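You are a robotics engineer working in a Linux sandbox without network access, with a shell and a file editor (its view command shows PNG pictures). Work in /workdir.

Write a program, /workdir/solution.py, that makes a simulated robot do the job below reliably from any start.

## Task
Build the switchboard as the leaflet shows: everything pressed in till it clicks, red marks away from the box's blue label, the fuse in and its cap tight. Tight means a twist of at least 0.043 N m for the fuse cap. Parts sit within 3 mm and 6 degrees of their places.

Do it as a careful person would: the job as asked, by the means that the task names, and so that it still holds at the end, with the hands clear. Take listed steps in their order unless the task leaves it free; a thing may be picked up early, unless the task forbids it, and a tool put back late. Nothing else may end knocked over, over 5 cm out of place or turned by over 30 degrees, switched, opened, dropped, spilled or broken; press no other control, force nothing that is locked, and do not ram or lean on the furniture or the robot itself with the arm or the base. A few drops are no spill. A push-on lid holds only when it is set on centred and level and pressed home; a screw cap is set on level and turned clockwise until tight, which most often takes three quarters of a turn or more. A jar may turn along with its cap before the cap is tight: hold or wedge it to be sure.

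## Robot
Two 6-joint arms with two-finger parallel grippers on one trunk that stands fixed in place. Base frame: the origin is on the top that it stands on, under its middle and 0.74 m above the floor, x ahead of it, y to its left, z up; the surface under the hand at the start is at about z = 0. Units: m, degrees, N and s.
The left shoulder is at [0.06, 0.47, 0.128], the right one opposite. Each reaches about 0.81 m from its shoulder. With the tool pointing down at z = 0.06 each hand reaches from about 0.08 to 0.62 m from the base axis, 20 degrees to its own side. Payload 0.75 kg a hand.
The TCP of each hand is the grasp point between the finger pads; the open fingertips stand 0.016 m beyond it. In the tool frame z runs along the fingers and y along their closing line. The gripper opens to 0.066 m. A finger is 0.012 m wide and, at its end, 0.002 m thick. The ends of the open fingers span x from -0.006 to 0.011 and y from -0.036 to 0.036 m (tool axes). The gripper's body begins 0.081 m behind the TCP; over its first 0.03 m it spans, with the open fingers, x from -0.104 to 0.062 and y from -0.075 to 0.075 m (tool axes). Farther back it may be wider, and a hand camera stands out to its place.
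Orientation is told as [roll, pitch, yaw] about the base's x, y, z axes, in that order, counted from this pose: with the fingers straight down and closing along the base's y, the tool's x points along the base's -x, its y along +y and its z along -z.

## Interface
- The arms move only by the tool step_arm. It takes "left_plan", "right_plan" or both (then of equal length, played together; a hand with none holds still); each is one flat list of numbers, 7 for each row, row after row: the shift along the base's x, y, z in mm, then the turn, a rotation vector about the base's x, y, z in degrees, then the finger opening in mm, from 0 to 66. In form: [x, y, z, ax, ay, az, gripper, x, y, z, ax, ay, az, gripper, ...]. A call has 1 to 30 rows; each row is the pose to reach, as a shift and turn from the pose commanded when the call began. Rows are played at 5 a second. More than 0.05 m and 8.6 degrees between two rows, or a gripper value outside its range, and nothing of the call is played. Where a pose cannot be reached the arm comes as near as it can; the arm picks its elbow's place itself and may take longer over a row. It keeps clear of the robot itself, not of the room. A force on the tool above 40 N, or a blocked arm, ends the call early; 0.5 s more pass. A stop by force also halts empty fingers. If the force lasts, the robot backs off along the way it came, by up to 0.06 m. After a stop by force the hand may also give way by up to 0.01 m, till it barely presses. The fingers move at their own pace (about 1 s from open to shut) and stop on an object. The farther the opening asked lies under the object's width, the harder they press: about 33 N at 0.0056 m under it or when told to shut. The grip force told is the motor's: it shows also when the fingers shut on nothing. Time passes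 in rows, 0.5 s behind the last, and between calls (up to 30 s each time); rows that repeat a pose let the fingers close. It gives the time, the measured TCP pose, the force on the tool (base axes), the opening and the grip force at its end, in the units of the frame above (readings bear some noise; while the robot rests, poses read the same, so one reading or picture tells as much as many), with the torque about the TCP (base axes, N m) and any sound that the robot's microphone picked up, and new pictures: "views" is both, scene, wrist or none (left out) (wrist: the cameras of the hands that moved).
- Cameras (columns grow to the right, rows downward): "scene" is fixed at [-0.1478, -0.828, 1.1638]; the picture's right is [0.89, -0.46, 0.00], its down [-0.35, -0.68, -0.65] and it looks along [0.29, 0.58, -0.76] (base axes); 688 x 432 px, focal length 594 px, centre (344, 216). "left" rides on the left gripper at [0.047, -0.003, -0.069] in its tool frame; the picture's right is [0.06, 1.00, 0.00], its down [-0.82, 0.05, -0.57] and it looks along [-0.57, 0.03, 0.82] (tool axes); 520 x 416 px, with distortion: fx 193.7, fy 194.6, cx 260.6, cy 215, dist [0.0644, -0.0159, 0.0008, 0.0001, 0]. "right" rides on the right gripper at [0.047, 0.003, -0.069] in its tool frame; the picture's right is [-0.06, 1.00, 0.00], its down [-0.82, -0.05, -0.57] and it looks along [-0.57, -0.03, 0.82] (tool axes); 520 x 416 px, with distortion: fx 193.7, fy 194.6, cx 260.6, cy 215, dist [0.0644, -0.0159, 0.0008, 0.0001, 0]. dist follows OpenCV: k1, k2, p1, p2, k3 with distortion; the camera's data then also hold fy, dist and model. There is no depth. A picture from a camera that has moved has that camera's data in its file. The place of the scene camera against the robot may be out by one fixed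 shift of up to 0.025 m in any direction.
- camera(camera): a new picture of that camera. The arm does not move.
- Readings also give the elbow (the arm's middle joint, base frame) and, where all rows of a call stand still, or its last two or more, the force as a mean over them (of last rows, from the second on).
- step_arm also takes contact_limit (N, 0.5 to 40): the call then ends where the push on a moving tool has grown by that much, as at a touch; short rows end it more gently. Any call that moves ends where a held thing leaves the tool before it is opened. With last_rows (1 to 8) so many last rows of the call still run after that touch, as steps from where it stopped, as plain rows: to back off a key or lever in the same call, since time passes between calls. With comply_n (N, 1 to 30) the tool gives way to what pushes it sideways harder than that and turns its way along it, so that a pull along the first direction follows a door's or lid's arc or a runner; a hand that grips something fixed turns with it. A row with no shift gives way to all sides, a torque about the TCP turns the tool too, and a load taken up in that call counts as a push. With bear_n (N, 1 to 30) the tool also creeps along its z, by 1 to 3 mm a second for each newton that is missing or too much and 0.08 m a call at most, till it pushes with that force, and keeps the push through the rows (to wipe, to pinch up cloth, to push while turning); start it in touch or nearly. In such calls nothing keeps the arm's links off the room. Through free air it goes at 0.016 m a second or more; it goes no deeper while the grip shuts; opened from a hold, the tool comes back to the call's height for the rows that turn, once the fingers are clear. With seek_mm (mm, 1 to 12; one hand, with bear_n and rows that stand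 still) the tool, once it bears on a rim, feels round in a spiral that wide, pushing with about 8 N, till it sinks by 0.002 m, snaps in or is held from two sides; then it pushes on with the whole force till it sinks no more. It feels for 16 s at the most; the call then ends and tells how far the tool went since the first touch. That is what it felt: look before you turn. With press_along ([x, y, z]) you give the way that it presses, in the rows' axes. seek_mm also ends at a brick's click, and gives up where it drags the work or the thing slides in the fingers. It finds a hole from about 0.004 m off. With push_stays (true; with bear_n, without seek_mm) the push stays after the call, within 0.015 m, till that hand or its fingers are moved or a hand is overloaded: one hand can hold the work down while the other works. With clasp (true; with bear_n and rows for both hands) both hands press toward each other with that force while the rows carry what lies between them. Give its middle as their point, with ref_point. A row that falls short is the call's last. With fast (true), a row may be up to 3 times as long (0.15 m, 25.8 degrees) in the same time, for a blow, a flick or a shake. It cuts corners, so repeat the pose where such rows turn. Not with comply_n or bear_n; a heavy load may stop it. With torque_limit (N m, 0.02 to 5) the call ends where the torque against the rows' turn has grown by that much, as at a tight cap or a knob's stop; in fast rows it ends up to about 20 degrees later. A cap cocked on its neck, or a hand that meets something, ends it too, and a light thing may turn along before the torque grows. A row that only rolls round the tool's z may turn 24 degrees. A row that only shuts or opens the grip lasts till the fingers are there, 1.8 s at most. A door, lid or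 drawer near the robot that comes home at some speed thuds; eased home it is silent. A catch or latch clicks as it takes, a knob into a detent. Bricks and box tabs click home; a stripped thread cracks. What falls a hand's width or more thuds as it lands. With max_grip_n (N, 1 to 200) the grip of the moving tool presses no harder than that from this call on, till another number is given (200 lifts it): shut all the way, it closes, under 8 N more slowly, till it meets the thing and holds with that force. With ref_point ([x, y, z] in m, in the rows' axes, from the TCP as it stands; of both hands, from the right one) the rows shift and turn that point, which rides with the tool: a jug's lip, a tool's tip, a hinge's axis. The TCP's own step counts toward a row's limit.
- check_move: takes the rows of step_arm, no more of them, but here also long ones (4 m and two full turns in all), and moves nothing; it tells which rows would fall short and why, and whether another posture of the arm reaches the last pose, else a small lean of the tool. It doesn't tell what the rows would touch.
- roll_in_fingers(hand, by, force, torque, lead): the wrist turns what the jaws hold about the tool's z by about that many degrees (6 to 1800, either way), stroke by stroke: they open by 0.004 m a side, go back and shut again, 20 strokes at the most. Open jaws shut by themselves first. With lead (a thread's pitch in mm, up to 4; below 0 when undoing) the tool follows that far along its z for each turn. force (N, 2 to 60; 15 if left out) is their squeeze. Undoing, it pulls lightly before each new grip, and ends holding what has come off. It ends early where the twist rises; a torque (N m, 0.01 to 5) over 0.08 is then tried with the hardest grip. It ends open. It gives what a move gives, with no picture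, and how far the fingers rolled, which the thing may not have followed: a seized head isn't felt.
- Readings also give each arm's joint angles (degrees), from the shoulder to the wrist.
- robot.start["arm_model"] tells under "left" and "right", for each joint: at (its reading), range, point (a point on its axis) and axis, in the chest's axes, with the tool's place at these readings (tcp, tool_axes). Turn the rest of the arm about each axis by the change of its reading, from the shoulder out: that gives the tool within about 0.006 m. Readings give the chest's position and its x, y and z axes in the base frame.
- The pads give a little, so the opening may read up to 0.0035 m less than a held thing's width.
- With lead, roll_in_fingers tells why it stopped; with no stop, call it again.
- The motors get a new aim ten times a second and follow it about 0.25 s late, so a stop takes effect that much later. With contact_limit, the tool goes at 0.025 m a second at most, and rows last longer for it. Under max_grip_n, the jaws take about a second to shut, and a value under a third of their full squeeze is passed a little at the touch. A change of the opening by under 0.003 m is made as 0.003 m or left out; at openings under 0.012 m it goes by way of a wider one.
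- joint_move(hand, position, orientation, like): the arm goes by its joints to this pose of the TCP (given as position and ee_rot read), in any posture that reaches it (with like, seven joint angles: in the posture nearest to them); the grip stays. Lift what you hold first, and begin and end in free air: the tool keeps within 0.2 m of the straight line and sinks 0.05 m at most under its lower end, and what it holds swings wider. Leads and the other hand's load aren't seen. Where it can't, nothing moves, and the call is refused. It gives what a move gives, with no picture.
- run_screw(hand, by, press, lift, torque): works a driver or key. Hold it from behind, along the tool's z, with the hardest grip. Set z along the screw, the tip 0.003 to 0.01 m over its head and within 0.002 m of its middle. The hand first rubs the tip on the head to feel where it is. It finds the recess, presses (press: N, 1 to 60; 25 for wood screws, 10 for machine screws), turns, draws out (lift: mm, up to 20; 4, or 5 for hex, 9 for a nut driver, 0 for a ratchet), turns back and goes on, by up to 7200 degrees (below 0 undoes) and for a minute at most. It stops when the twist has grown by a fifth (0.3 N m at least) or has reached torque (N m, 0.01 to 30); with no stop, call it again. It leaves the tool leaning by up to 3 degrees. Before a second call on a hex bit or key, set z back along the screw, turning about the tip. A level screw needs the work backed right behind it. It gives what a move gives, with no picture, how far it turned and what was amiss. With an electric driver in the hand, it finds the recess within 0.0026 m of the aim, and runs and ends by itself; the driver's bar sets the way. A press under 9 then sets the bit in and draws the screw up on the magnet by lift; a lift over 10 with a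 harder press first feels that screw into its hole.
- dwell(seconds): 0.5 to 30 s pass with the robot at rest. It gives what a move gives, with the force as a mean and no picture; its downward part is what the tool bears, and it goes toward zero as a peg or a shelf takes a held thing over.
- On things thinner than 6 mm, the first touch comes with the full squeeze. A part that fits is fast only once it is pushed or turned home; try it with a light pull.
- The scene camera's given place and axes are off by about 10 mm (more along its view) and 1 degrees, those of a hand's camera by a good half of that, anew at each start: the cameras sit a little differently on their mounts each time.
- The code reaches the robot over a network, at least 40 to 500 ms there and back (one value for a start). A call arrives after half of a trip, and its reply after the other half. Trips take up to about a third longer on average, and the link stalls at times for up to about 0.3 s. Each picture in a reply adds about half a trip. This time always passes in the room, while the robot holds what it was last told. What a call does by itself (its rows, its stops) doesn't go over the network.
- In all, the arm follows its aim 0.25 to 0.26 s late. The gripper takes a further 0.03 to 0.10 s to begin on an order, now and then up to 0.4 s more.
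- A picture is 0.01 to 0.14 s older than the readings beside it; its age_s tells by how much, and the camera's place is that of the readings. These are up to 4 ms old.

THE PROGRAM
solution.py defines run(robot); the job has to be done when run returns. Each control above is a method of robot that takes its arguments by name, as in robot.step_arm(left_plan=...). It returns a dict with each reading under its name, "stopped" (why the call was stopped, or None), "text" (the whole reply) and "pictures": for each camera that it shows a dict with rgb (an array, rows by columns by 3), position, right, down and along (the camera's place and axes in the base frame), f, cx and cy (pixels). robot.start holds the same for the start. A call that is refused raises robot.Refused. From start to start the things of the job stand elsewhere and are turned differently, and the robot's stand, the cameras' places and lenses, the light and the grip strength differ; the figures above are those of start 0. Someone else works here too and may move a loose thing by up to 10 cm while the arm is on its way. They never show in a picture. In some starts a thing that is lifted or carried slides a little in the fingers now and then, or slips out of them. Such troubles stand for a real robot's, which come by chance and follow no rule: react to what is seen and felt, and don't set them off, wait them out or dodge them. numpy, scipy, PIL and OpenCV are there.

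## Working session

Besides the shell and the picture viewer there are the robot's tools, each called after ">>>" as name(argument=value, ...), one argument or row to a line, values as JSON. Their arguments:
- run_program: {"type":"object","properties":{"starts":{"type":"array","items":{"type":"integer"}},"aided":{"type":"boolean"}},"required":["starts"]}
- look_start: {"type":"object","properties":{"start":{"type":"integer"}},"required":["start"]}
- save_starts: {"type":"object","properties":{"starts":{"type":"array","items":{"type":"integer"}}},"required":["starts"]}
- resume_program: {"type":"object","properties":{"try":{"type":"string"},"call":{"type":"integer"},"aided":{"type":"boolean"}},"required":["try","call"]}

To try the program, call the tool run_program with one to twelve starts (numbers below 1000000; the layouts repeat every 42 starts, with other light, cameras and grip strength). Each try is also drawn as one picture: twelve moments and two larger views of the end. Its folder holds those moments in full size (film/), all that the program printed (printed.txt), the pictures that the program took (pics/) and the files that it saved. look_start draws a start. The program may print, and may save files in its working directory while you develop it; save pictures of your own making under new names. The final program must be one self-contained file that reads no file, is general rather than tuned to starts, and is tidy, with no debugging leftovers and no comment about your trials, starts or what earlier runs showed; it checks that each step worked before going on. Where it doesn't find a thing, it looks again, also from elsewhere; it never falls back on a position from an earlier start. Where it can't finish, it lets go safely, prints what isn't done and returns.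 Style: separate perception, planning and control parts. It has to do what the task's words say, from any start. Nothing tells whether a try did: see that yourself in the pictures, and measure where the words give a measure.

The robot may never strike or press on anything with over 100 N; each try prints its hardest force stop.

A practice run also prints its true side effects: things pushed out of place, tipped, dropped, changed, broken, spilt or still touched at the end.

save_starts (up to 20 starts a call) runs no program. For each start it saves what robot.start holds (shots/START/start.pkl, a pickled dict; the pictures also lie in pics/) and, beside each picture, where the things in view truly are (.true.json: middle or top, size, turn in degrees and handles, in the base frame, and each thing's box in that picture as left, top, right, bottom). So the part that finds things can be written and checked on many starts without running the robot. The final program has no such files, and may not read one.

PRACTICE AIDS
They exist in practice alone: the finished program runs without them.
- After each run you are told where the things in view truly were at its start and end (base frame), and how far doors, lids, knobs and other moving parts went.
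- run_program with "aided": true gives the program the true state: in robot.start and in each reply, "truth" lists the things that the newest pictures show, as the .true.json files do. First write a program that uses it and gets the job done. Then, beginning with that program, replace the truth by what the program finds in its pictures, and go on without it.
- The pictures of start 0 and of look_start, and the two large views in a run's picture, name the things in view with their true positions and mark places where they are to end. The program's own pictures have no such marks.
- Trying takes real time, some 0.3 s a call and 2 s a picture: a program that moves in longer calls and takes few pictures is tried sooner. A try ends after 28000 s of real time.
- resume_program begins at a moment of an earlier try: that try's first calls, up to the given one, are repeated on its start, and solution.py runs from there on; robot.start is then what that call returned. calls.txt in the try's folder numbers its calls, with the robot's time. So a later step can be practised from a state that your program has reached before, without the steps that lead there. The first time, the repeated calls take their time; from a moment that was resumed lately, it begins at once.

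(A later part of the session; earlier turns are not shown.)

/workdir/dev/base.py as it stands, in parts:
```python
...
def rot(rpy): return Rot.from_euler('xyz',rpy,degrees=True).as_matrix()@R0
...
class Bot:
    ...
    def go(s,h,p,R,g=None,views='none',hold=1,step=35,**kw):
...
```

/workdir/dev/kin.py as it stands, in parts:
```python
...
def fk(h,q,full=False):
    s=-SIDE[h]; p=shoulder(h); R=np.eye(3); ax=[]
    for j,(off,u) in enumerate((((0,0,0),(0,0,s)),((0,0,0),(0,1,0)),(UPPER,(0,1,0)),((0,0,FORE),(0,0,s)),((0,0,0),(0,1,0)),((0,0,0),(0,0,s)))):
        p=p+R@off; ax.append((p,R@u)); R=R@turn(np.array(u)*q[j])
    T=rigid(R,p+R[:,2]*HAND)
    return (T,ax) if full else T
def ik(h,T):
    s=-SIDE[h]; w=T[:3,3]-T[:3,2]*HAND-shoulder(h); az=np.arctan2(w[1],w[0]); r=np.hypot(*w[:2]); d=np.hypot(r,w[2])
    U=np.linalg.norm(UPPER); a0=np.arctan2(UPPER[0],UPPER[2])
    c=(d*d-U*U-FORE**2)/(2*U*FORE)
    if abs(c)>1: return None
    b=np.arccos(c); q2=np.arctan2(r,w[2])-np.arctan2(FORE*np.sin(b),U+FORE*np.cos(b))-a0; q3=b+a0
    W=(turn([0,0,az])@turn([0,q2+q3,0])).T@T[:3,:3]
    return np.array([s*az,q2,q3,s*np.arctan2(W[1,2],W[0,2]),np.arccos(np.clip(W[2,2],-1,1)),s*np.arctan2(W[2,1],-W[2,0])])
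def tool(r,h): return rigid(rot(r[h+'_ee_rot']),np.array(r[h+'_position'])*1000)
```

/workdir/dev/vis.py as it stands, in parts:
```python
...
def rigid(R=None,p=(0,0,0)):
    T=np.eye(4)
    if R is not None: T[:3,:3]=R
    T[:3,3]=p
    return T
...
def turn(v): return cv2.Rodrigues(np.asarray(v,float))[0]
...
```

View /workdir/dev/m1.png

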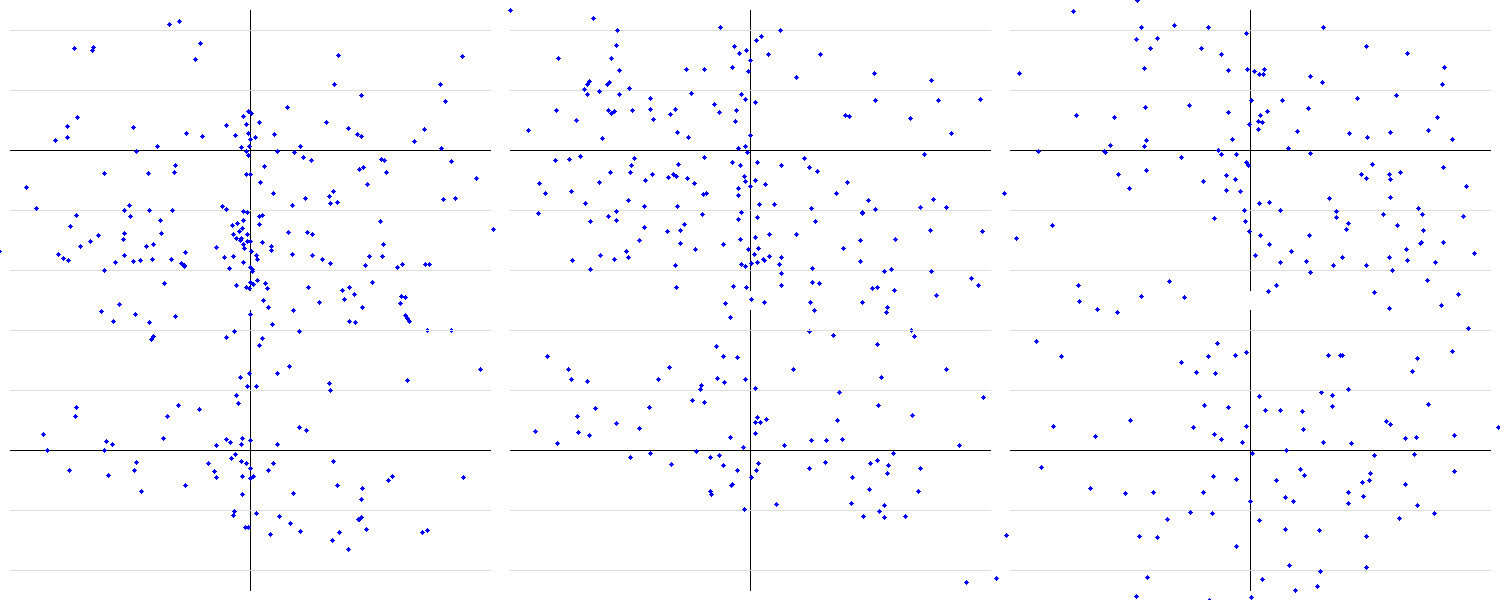

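```bash
cd /workdir/dev; cat > t6.py <<'E'
from kin import *
np.set_printoptions(suppress=True,linewidth=200,precision=2)
L=pickle.load(open('../runs/008_start4/log.pkl','rb')); h='right'
C=tool(L[0][2],h); C[:3,:3]=rot([0,0,0]); rows=[]; qp=None; seg=0
for l in L:
    q=ik(h,tool(l[2],h))
    if 'right_plan' in l[1]:
        d=np.array(l[1]['right_plan'][-7:]); C=rigid(turn(np.radians(d[3:6]))@C[:3,:3],C[:3,3]+d[:3])
        if 'out of' in l[2]['text'] or l[2]['stopped']: seg+=1; C=tool(l[2],h)
        else: rows.append(np.r_[np.degrees(np.r_[q,q-qp,q-ik(h,C)]),seg,len(l[1]['right_plan'])/7])
    qp=q
R=np.array(rows); print(np.unique(R[:,18],return_counts=True))
R=R[R[:,18]==np.bincount(R[:,18].astype(int)).argmax()]
W=np.full((600,1500,3),255,np.uint8)
for j in range(6):
    ox,oy=250+500*(j%3),150+300*(j//3)
    cv2.line(W,(ox-240,oy),(ox+240,oy),(0,0,0)); cv2.line(W,(ox,oy-140),(ox,oy+140),(0,0,0))
    for y in (-1,-.5,.5,1): cv2.line(W,(ox-240,int(oy-y*120)),(ox+240,int(oy-y*120)),(220,220,220))
    for r in R: cv2.circle(W,(int(ox+np.arcsinh(r[6+j]/.1)*38),int(oy-(r[12+j]-np.median(R[:,12+j]))*120)),2,[(0,0,255),(0,160,0),(255,0,0)][min(int(r[19])-1,2)],-1)
    for sg in (1,-1):
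        w=R[:,6+j]*sg>.3; print(j,sg,w.sum(),R[w,12+j].mean().round(2),R[w,12+j].std().round(2),end=' | ')
    print()
cv2.imwrite('m1.png',W)
E
python3 t6.py
```

```text
(array([0., 3., 7., 8., 9.]), array([143,   1,  33,   6,   2]))
0 1 32 -0.33 0.21 | 0 -1 30 -0.05 0.15 | 
1 1 25 -0.53 0.41 | 1 -1 44 0.46 0.6 | 
2 1 49 -0.88 0.47 | 2 -1 30 -0.05 0.38 | 
3 1 21 0.07 0.25 | 3 -1 31 0.43 0.27 | 
4 1 33 1.37 0.41 | 4 -1 38 1.87 0.49 | 
5 1 42 -0.63 0.37 | 5 -1 32 -0.5 0.34 | 
```

View /workdir/dev/m1.png

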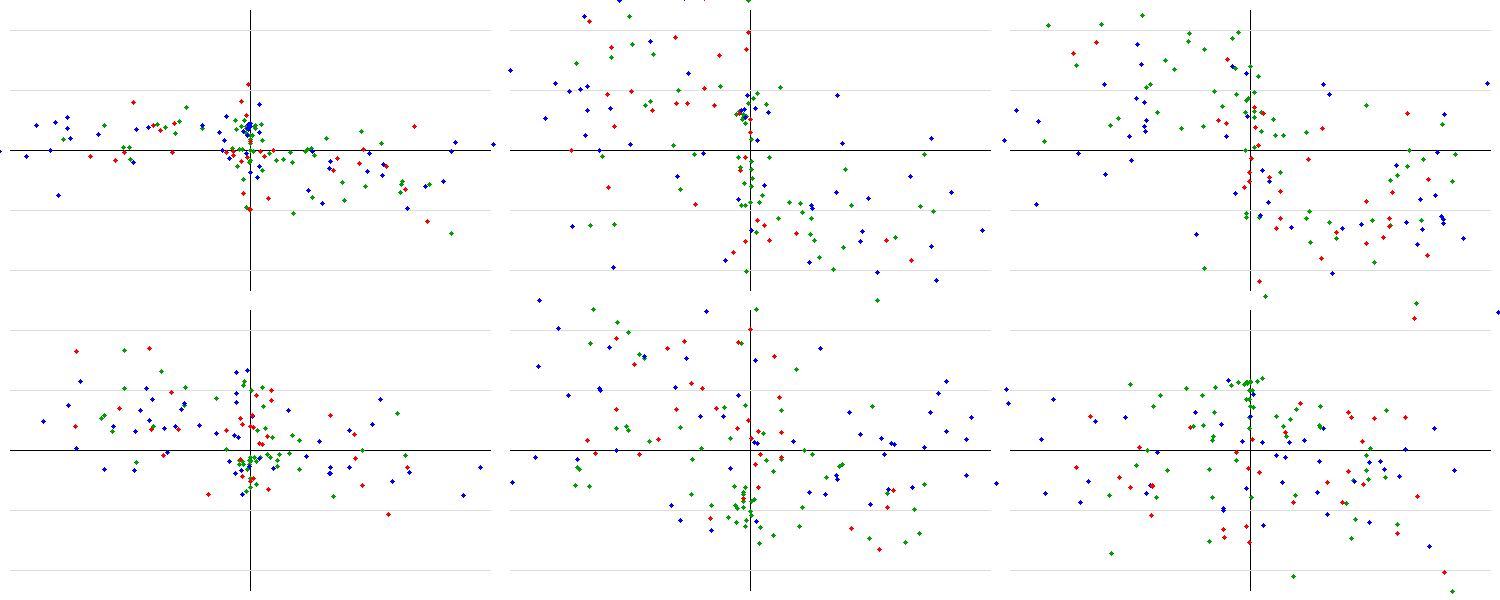

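```bash
cd /workdir/dev; cat > t7.py <<'E'
from kin import *
from scipy.optimize import least_squares
np.set_printoptions(suppress=True,linewidth=200,precision=2)
L=pickle.load(open('../runs/008_start4/log.pkl','rb')); h='right'
C=tool(L[0][2],h); C[:3,:3]=rot([0,0,0]); rows=[]; qp=None
for l in L:
    q=ik(h,tool(l[2],h))
    if 'right_plan' in l[1]:
        d=np.array(l[1]['right_plan'][-7:]); C=rigid(turn(np.radians(d[3:6]))@C[:3,:3],C[:3,3]+d[:3])
        if 'out of' in l[2]['text'] or l[2]['stopped']: break
        T,ax=fk(h,q,True); com=[(ax[1][0]+ax[2][0])/2,(ax[2][0]+ax[4][0])/2,ax[4][0]+T[:3,2]*80]
        tq=np.array([[np.cross(com[i]-ax[j][0],[0,0,-1])@ax[j][1]/100*(i>=(0,0,1,2,2,2)[j]) for i in range(3)] for j in range(6)])
        rows.append((q,np.degrees(q-qp),C,tq,len(l[1]['right_plan'])//7))
    qp=q
DQ=np.array([r[1] for r in rows]); TQ=np.array([r[3] for r in rows])
def err(x): return np.degrees([r[0]-ik(h,rigid(r[2][:3,:3]@turn(x[3:6]/57.3),r[2][:3,3]+x[:3])) for r in rows])
def res(x): return ((err(x)+x[6:12]*np.sign(DQ)-TQ.sum(2)*x[12:18])*(np.abs(DQ)>.15)).ravel()
S=least_squares(res,np.zeros(18),loss='soft_l1',f_scale=.05); x=S.x; print(x.reshape(3,6)); E=err(x)-TQ.sum(2)*x[12:18]
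W=np.full((600,1500,3),255,np.uint8)
for j in range(6):
    ox,oy=250+500*(j%3),150+300*(j//3)
    cv2.line(W,(ox-240,oy),(ox+240,oy),(0,0,0)); cv2.line(W,(ox,oy-140),(ox,oy+140),(0,0,0))
    for y in (-1,-.5,.5,1): cv2.line(W,(ox-240,int(oy-y*120)),(ox+240,int(oy-y*120)),(220,220,220))
    for r,e in zip(rows,E): cv2.circle(W,(int(ox+np.arcsinh(r[1][j]/.1)*38),int(oy-e[j]*120)),2,[(0,0,255),(0,160,0),(255,0,0)][min(r[4]-1,2)],-1)
cv2.imwrite('m1.png',W)
E
python3 t7.py
```

```text
[[ 0.31 -0.29  9.72 -0.31 -0.2  -0.18]
 [ 0.13  0.65  0.43  0.14  0.16  0.11]
 [ 0.01  0.12  0.12  0.62  1.08  0.  ]]
```

View /workdir/dev/m1.png

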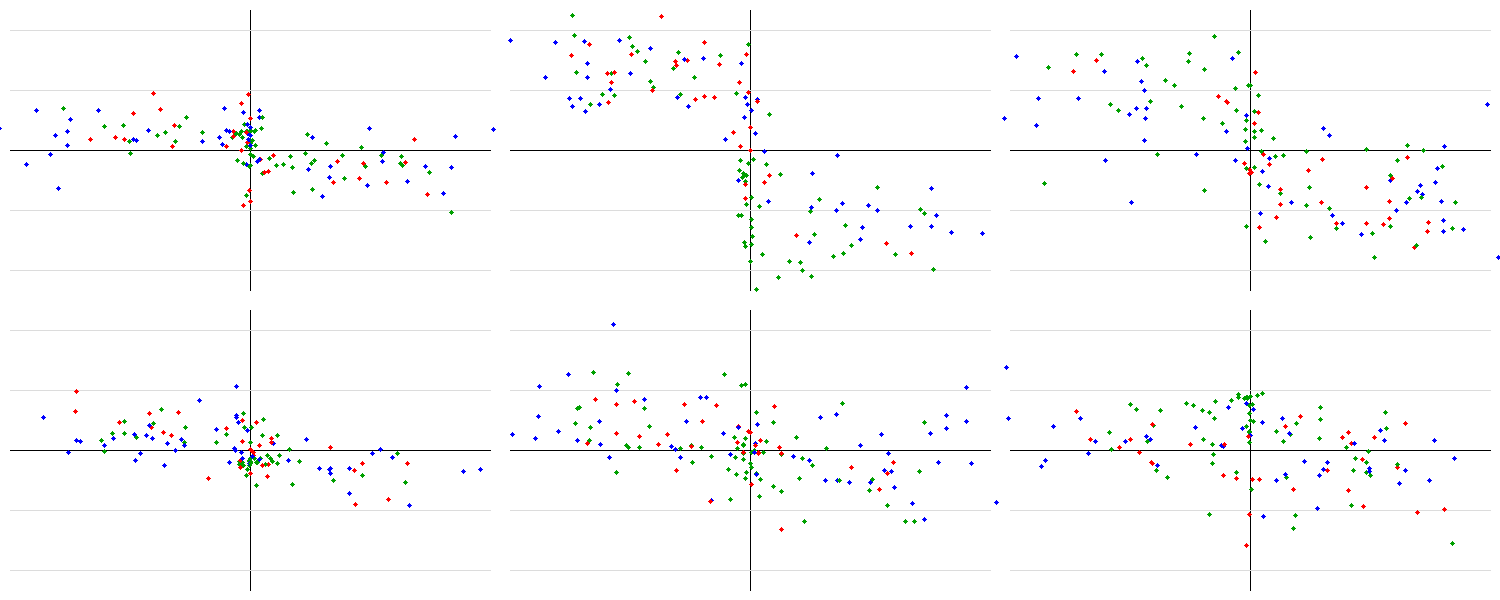

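```bash
cd /workdir; cat > solution.py <<'E'
import sys; sys.path.insert(0,'/workdir/dev')
from kin import *
from base import Bot
def run(robot):
    b=Bot(robot); h='right'
    b.cmd[h][1]=rot([0,0,0]); b.cmd[h][0][2]+=0.0097
    b.go('left',[0.3,0.42,0.2],rot([0,0,0]))
    out=[]
    for p in ([0.36,-0.06,0.11],[0.3,-0.25,0.11]):
        b.go(h,p,rot([0,0,20])); q0=ik(h,rigid(b.cmd[h][1],b.cmd[h][0]*1000))
        for j in range(6):
            st=.25 if j in (1,2) else .1
            for k in list(range(1,9))+list(range(7,-9,-1))+list(range(-7,1)):
                q=q0.copy(); q[j]+=np.radians(k*st); T=fk(h,q)
                b.go(h,T[:3,3]/1000,T[:3,:3],hold=0)
                out.append((j,np.degrees(q-q0),np.degrees(ik(h,tool(b.r,h))-q0)))
    pickle.dump(out,open('out.pkl','wb'))
E
```

```text
(no output)
```

>>> run_program(
  starts=[4],
)

```text
start 4: the program ran to its end; ended at 330 s after 387 calls; force stops 0; side effects: none; picture: runs/009_start4/film.png
truly, at the start (base frame, m): switchboard box middle [0.298, 0.117, 0.02], turned 8.0 degrees; cartridge fuse middle [0.257, -0.254, 0.021], turned -80.0 degrees; switch module middle [0.271, 0.313, 0.011], turned -151.0 degrees; socket module middle [0.093, 0.052, 0.016], turned -34.0 degrees; switch module middle [0.254, -0.089, 0.011], turned 108.0 degrees; socket module middle [0.232, -0.418, 0.016], turned -120.0 degrees; fuse holder module middle [0.079, -0.072, 0.011], turned -83.0 degrees; pilot light module middle [0.147, 0.372, 0.01], turned -102.0 degrees; switch module middle [0.0, 0.266, 0.011], turned 39.0 degrees; bell push module middle [0.204, 0.272, 0.01], turned -98.0 degrees; fan regulator module middle [0.176, -0.196, 0.021], turned 65.0 degrees; regulator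 knob middle [-0.01, -0.259, 0.008], turned 126.0 degrees; cover frame middle [0.428, 0.315, 0.004], turned -93.0 degrees; cover frame middle [0.389, -0.353, 0.004], turned -114.0 degrees; switchboard leaflet middle [0.563, -0.019, 0.133], turned -90.0 degrees; fuse block middle [0.257, -0.254, 0.008], turned -80.0 degrees
truly, at the end (base frame, m): switchboard box middle [0.298, 0.117, 0.02], turned 8.0 degrees; cartridge fuse middle [0.257, -0.254, 0.021], turned -80.0 degrees; switch module middle [0.271, 0.313, 0.011], turned -151.0 degrees; socket module middle [0.093, 0.052, 0.016], turned -34.0 degrees; switch module middle [0.254, -0.089, 0.011], turned 108.0 degrees; socket module middle [0.232, -0.418, 0.016], turned -120.0 degrees; fuse holder module middle [0.079, -0.072, 0.011], turned -83.0 degrees; pilot light module middle [0.147, 0.372, 0.01], turned -102.0 degrees; switch module middle [0.0, 0.266, 0.011], turned 39.0 degrees; bell push module middle [0.204, 0.272, 0.01], turned -98.0 degrees; fan regulator module middle [0.176, -0.196, 0.021], turned 65.0 degrees; regulator knob middle [-0.01, -0.259, 0.008], turned 126.0 degrees; fuse cap middle [0.405, -0.166, 0.009], turned 101.0 degrees; cover frame middle [0.428, 0.315, 0.004], turned -93.0 degrees; cover frame middle [0.389, -0.353, 0.004], turned -114.0 degrees; fuse block middle [0.257, -0.254, 0.008], turned -80.0 degrees
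```

```bash
cd /workdir/dev; python3 -c "
import pickle,glob,numpy as np,cv2
O=pickle.load(open(sorted(glob.glob('../runs/*/out.pkl'))[-1],'rb'))
W=np.full((1000,1600,3),255,np.uint8)
for j in range(6):
    oy=80+165*j; s=35 if j in (1,2) else 70
    for k,col in ((1,(0,0,255)),(2,(255,0,0))):
        y=np.array([o[k][j] for o in O]); y-=np.median(y)
        cv2.polylines(W,[np.c_[np.arange(len(O))*4+20,oy-y*s].astype(np.int32)],False,col)
cv2.imwrite('m1.png',W)
"
```

```text
(no output)
```

View /workdir/dev/m1.png

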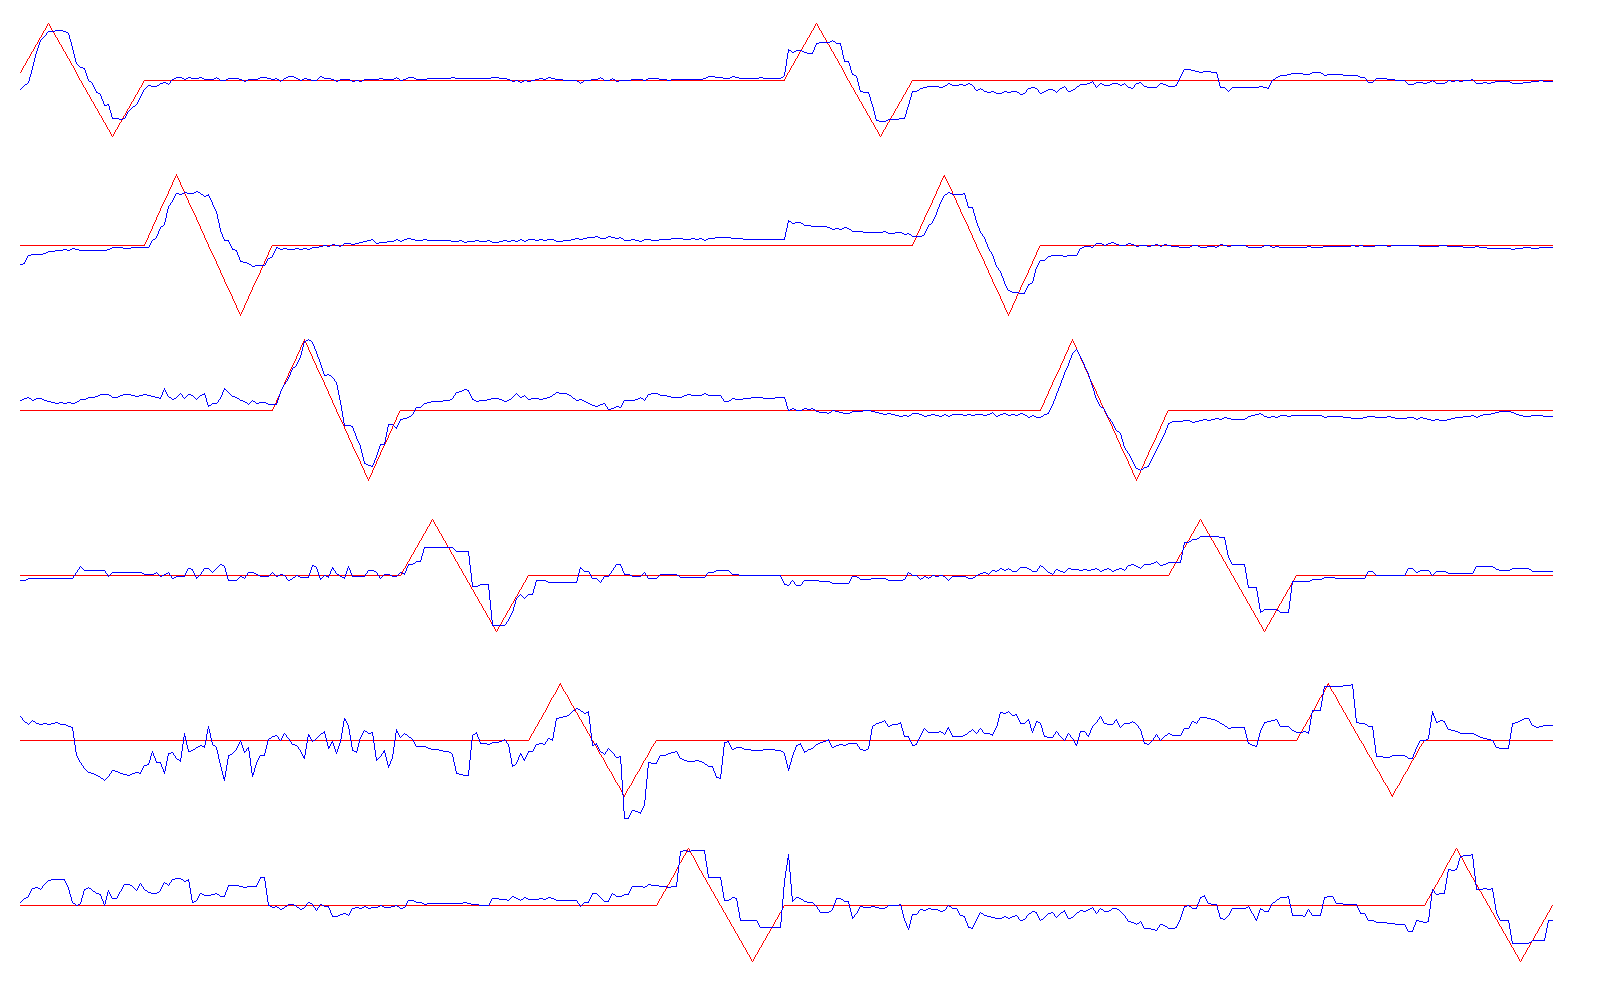

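```bash
cd /workdir; ls dev; du -sh runs shots; df -h /workdir | tail -1; cat dev/vis.py
```

```text
__pycache__
arm.pkl
base.py
fing.pkl
kin.py
m0.png
m1.png
m2.png
m3.png
mont.py
t1.py
t2.py
t3.py
t4.py
t5.py
t6.py
t7.py
vis.py
386M	runs
141M	shots
/dev/vda        252G  1.9G   80G   3% /
import numpy as np, cv2
from scipy.spatial import ConvexHull
from scipy.spatial.transform import Rotation as Rot

def rigid(R=None,p=(0,0,0)):
    T=np.eye(4)
    if R is not None: T[:3,:3]=R
    T[:3,3]=p
    return T
def inv(T): return rigid(T[:3,:3].T,-T[:3,:3].T@T[:3,3])
def apply(T,P): return np.asarray(P)@T[:3,:3].T+T[:3,3]
def turn(v): return cv2.Rodrigues(np.asarray(v,float))[0]
def rotvec(R): return Rot.from_matrix(R).as_rotvec()
def twist(d): return rigid(turn(d[3:]),d[:3])
def untwist(T): return np.r_[T[:3,3],rotvec(T[:3,:3])]
def planar(x,y,yaw,z=0): return rigid(turn([0,0,yaw]),(x,y,z))

class View:
    def __init__(s,pic):
        s.rgb=pic['rgb']; s.img=s.rgb.astype(np.float32)
        s.f=np.array([pic['f'],pic.get('fy',pic['f'])]); s.c=np.array([pic['cx'],pic['cy']])
        s.k=np.array(pic.get('dist',np.zeros(5)),float)
        U,_,V=np.linalg.svd(np.array([pic['right'],pic['down'],pic['along']]).T)
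        s.T=rigid(U@V,np.array(pic['position'])*1000)
    def project(s,P):
        z=np.maximum(P[...,2],1e-3); x=P[...,0]/z; y=P[...,1]/z
        r2=np.minimum(x*x+y*y,3.5); k=s.k; g=1+r2*(k[0]+r2*k[1])
        return np.stack([x*g+2*k[2]*x*y+k[3]*(r2+2*x*x),y*g+k[2]*(r2+2*y*y)+2*k[3]*x*y],-1)*s.f+s.c
    def rays(s,uv):
        q=(np.asarray(uv,float)-s.c)/s.f; p=q.copy(); k=s.k
        for _ in range(8):
            x,y=p[...,0],p[...,1]; r2=np.minimum(x*x+y*y,3.5); g=1+r2*(k[0]+r2*k[1])
            p=(q-np.stack([2*k[2]*x*y+k[3]*(r2+2*x*x),k[2]*(r2+2*y*y)+2*k[3]*x*y],-1))/g[...,None]
        return np.concatenate([p,np.ones(p.shape[:-1]+(1,))],-1)
    def sample(s,uv,img=None):
        img=s.img if img is None else img
        uv=np.asarray(uv,np.float32); sh=uv.shape[:-1]
        m=uv.reshape(sh[0],-1,2)
        return cv2.remap(img,m,None,cv2.INTER_LINEAR,borderMode=cv2.BORDER_REPLICATE).reshape(sh+img.shape[2:])

def block(x0,x1,y0,y1,z0,z1): return np.array([(x,y,z) for x in (x0,x1) for y in (y0,y1) for z in (z0,z1)],float)
def rod(r,z0,z1,x=0,y=0,n=16):
    a=np.arange(n)*2*np.pi/n
    return np.array([(x+r*np.cos(t),y+r*np.sin(t),z) for z in (z0,z1) for t in a])

class Model:
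    """convex solids [(points, colour)]"""
    def __init__(s,solids,spacing=2.5):
        s.solids=solids; planes=[]; s.first=[]; s.colour=np.array([c for _,c in solids],float)
        S=[]; s.edges=[]; off=0
        for k,(pts,_) in enumerate(solids):
            hull=ConvexHull(pts); eq=hull.equations
            _,i0,lab=np.unique(np.round(eq,4)+0.0,axis=0,return_index=True,return_inverse=True)
            s.first.append(sum(map(len,planes))); planes.append(eq[i0])
            for f,tri in enumerate(hull.simplices):
                for j,g in enumerate(hull.neighbors[f]):
                    if g>f and lab[f]!=lab[g]:
                        a,b=np.delete(tri,j); L=np.linalg.norm(pts[b]-pts[a]); n=max(1,int(round(L/spacing)))
                        s.edges.append((off+a,off+b))
                        for t in (np.arange(n)+.5)/n: S.append((off+a,off+b,t,L/n,*eq[f,:3],*eq[g,:3]))
            off+=len(pts)
        s.planes=np.concatenate(planes); s.first=np.array(s.first); S=np.array(S)
        s.verts=np.concatenate([p for p,_ in solids])
        s.ia,s.ib,s.t,s.len=S[:,0].astype(int),S[:,1].astype(int),S[:,2],S[:,3]
        s.n1,s.n2=S[:,4:7],S[:,7:10]
        s.pts=s.points(s.verts); s.tan=s.verts[s.ib]-s.verts[s.ia]; s.tan/=np.linalg.norm(s.tan,axis=1)[:,None]
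        s.owner=np.repeat(np.arange(len(solids)),np.diff(np.r_[s.first,len(s.planes)]))
    def points(s,V): return V[s.ia]*(1-s.t[:,None])+V[s.ib]*s.t[:,None]
    def cast(s,o,D):
        den=(s.planes[:,:3]@D.T).astype(np.float32); num=-(s.planes[:,:3]@o+s.planes[:,3]).astype(np.float32)
        den[den==0]=1e-9
        t=num[:,None]/den
        ent=np.where(den<0,t,-np.inf)
        tin=np.maximum.reduceat(ent,s.first,0); tout=np.minimum.reduceat(np.where(den>0,t,np.inf),s.first,0)
        tin[(tin>tout)|(tin<0)]=np.inf
        k=tin.argmin(0); depth=tin[k,np.arange(len(D))]
        face=np.where(s.owner[:,None]==k,ent,-np.inf).argmax(0)
        return depth,k,s.planes[face,:3]

TABLE=np.array([85,112,106.])
def shade(scene,Tc,rays):
    """scene: [(model,T world)], Tc camera in world -> depth, colour, item"""
    D=rays@Tc[:3,:3].T
    depth=np.full(len(D),np.inf); col=np.tile(TABLE,(len(D),1)); item=np.full(len(D),-1)
    for i,(m,T) in enumerate(scene):
        d,k,n=m.cast(apply(inv(T),Tc[:3,3]),D@T[:3,:3])
        w=d<depth; depth[w]=d[w]; item[w]=i
        col[w]=m.colour[k[w]]*(0.68+0.32*(n[w]@T[2,:3]))[:,None]
    return depth,col,item

def outline(view,Tc,m,T,others=(),mask=None,minc=25):
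    """visible, contrasted edge samples: index, expected colour step along normal"""
    M=inv(Tc)@T; o=inv(M)[:3,3]; v=o-m.pts
    i=np.flatnonzero(((v*m.n1).sum(1)>0)|((v*m.n2).sum(1)>0))
    P=apply(M,m.pts[i]); uv=view.project(P); h,w=view.img.shape[:2]
    ok=(P[:,2]>10)&(uv[:,0]>3)&(uv[:,0]<w-4)&(uv[:,1]>3)&(uv[:,1]<h-4)
    if mask is not None: ok[ok]=~mask[np.rint(uv[ok,1]).astype(int),np.rint(uv[ok,0]).astype(int)]
    i,P,uv=i[ok],P[ok],uv[ok]
    if not len(i): return i,np.zeros((0,3))
    n=normals(view,M,m,i)[1]
    r=P/P[:,2:]; e=np.c_[n/view.f,np.zeros(len(n))]
    d,c,_=shade([(m,T),*others],Tc,np.concatenate([r+0.15*e,r-0.15*e,r+1.2*e,r-1.2*e]))
    d=d.reshape(4,-1); c=c.reshape(4,-1,3); dc=c[0]-c[1]
    ok=(np.abs(d[:2]-P[:,2]).min(0)<1.0)&(d[:2].min(0)>P[:,2]-1.5)&(np.linalg.norm(dc,axis=1)>minc)
    ok&=np.linalg.norm(c[2]-c[3]-dc,axis=1)<0.5*np.linalg.norm(dc,axis=1)
    return i[ok],dc[ok]
def normals(view,M,m,i):
    P=apply(M,m.pts[i]); uv=view.project(P)
    t=view.project(P+0.1*m.tan[i]@M[:3,:3].T)-uv
    t/=np.linalg.norm(t,axis=1)[:,None]+1e-12
    return uv,np.c_[-t[:,1],t[:,0]]
def profiles(view,uv,n,dc,R):
    s=np.arange(-R-1,R+1.01,0.5); t=np.c_[n[:,1],-n[:,0]]
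    q=uv[:,None]+s[None,:,None]*n[:,None]
    I=sum(view.sample(q+a*t[:,None]) for a in (-1,0,1))/3
    g=I[:,4:]-I[:,:-4]
    return s[2:-2],np.einsum('ijk,ik->ij',g,dc)/(dc*dc).sum(1)[:,None]
def peaks(s,g,centre,sigma):
    w=g*np.exp(-0.5*((s[None]-np.reshape(centre,(-1,1)))/sigma)**2)
    top=np.zeros(g.shape,bool); top[:,1:-1]=(g[:,1:-1]>=g[:,:-2])&(g[:,1:-1]>g[:,2:])
    w=np.where(top,w,0); j=np.clip(w.argmax(1),1,len(s)-2); k=np.arange(len(g))
    a,b,c=g[k,j-1],g[k,j],g[k,j+1]
    return s[j]+0.25*np.clip((a-c)/np.minimum(a-2*b+c,-1e-6),-1,1),np.where(w[k,j]>0,b,0)
def draw(view,Tc,m,T,others=(),mask=None,img=None,scale=3,colour=(0,255,255),minc=25):
    if img is None: img=cv2.resize((255*(view.rgb[:,:,::-1]/255.)**0.7).astype(np.uint8),None,fx=scale,fy=scale,interpolation=cv2.INTER_CUBIC)
    i,dc=outline(view,Tc,m,T,others,mask,minc)
    for p in view.project(apply(inv(Tc)@T,m.pts[i])): cv2.circle(img,tuple(int(x) for x in ((p+.5)*scale-.5)*8),8,colour,-1,cv2.LINE_AA,3)
    return img
def jac(view,M,P,n):
    """normal displacement per twist of the model (in its own frame)"""
    uv=view.project(apply(M,P)); J=np.empty((len(P),6))
    for k in range(6):
        d=np.zeros(6); d[k]=1e-3 if k<3 else 1e-5
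        J[:,k]=((view.project(apply(M@twist(d),P))-uv)*n).sum(1)/d[k]
    return J
def fit(view,Tc,m,T,sig,others=(),mask=None,R=14,nrand=4000,rng=np.random.default_rng(0)):
    """pose with prior sig (6) about T"""
    T0=T; sig=np.array(sig,float)
    for stage,RR in enumerate((R,R/2,3,2)):
        i,dc=outline(view,Tc,m,T,others,mask)
        if len(i)<8: return T,0,0
        M=inv(Tc)@T; uv,n=normals(view,M,m,i); J=jac(view,M,m.pts[i],n)
        s,g=profiles(view,uv,n,dc,max(int(RR),3)); d=np.zeros(6)
        if stage<2:
            G=cv2.GaussianBlur(np.clip(g,-.1,.5).astype(np.float32),(0,0),RR/4,sigmaY=0.01)
            C=rng.normal(size=(nrand,6))*sig*(1,.4)[stage]; C[0]=0
            sub=rng.permutation(len(i))[:250]
            j=np.clip(np.rint((J[sub]@C.T-s[0])*2).astype(int),0,len(s)-1); G[:,0]=G[:,-1]=0
            d=C[G[sub[:,None],j].sum(0).argmax()]
        e0=untwist(inv(T0)@T)
        for sg in ((4,3,2,1.5) if stage<2 else (1.5,1,1)):
            o,a=peaks(s,g,J@d,sg); r=o-J@d
            w=np.clip(a/.25,0,1)**2/(1+(r/(sg*.5))**2)**2/0.5**2
            H=J.T@(J*w[:,None])+np.diag(1/sig**2)
            d=np.linalg.solve(H,J.T@(w*o)-e0/sig**2)
        T=T@twist(d)
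    r=o-J@d
    return T,np.mean((a>.12)&(np.abs(r)<.8)),len(i)
def finger_mask(view):
    dark=(view.img.max(2)<62).astype(np.uint8)
    dark=cv2.morphologyEx(dark,cv2.MORPH_CLOSE,np.ones((3,3),np.uint8))
    n,lab=cv2.connectedComponents(dark); keep=np.unique(np.r_[lab[220:,0],lab[220:,-1],lab[-1]]); keep=keep[keep>0]
    M=np.isin(lab,keep); M[:145]=0
    return cv2.dilate(M.astype(np.uint8),np.ones((7,7),np.uint8))>0

FA,FB,FTOP,FIN=np.array([7.685,.254,16.06]),np.array([-2.148,-.157,14.87]),np.array([.183,.485,-1]),np.array([-.374,.105,-1])
def finger_mask(view,mount,opening,margin=3):
    h,w=view.img.shape[:2]; M=np.zeros((h,w),np.uint8)
    for sg in (1,-1):
        P=np.array([FA+FTOP*t for t in (42,30,15,0)]+[FB+FIN*t for t in (0,25,50,65)])
        uv=view.project(apply(inv(mount),(P+[0,opening/2,0])*[1,sg,1])); e=w*(sg>0)+sg*200
        poly=np.r_[[(e,uv[0,1]-12),(uv[0,0],uv[0,1]-6)],uv[1:],[(uv[-1,0],h+400),(e,h+400)]]
        cv2.fillPoly(M,[np.rint(poly).astype(np.int32)],1)
    return cv2.dilate(M,np.ones((2*margin+1,)*2,np.uint8))>0
def shape_bundle(build,q,obs,sigq,iters=3,sigT=(9,9,9,.1,.1,.1),minc=25):
    """obs: list of [view,Tc,T,mask]; refines q and each T"""
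    q=np.array(q,float); q0=q.copy(); nq=len(q)
    for it in range(iters):
        m=Model(build(q),1.5); V=lambda q: np.concatenate([p for p,_ in build(q)])
        dP=[(m.points(V(q+1e-3*e))-m.pts) for e in np.eye(nq)]
        H=np.diag(1/np.array(sigq,float)**2); b=-H@(q-q0); back=[]; rr=[]
        for o in obs:
            v,Tc,T,mk=o; i,dc=outline(v,Tc,m,T,(),mk,minc); M=inv(Tc)@T; uv,n=normals(v,M,m,i)
            J=jac(v,M,m.pts[i],n); K=np.array([((v.project(apply(M,m.pts[i]+d[i]))-uv)*n).sum(1)/1e-3 for d in dP]).T
            sg=max(.6,2.5*.7**it)
            s,g=profiles(v,uv,n,dc,5); r,a=peaks(s,g,0,1.5*sg); w=np.clip(a/.25,0,1)**2/(1+(r/sg)**2)**2
            A=np.linalg.inv(J.T@(J*w[:,None])+np.diag(1/np.array(sigT)**2)); B=J.T@(K*w[:,None]); c=J.T@(w*r)
            H+=K.T@(K*w[:,None])-B.T@A@B; b+=K.T@(w*r)-B.T@A@c; back.append((A,B,c)); rr.append(np.abs(r[a>.15]))
        dq=np.linalg.solve(H,b); q+=dq
        for o,(A,B,c) in zip(obs,back): o[2]=o[2]@twist(A@(c-B@dq))
    print('q',np.round(q,2),'sd',np.round(np.sqrt(np.diag(np.linalg.inv(H))),2),'med res',np.median(np.concatenate(rr)))
    return q
```

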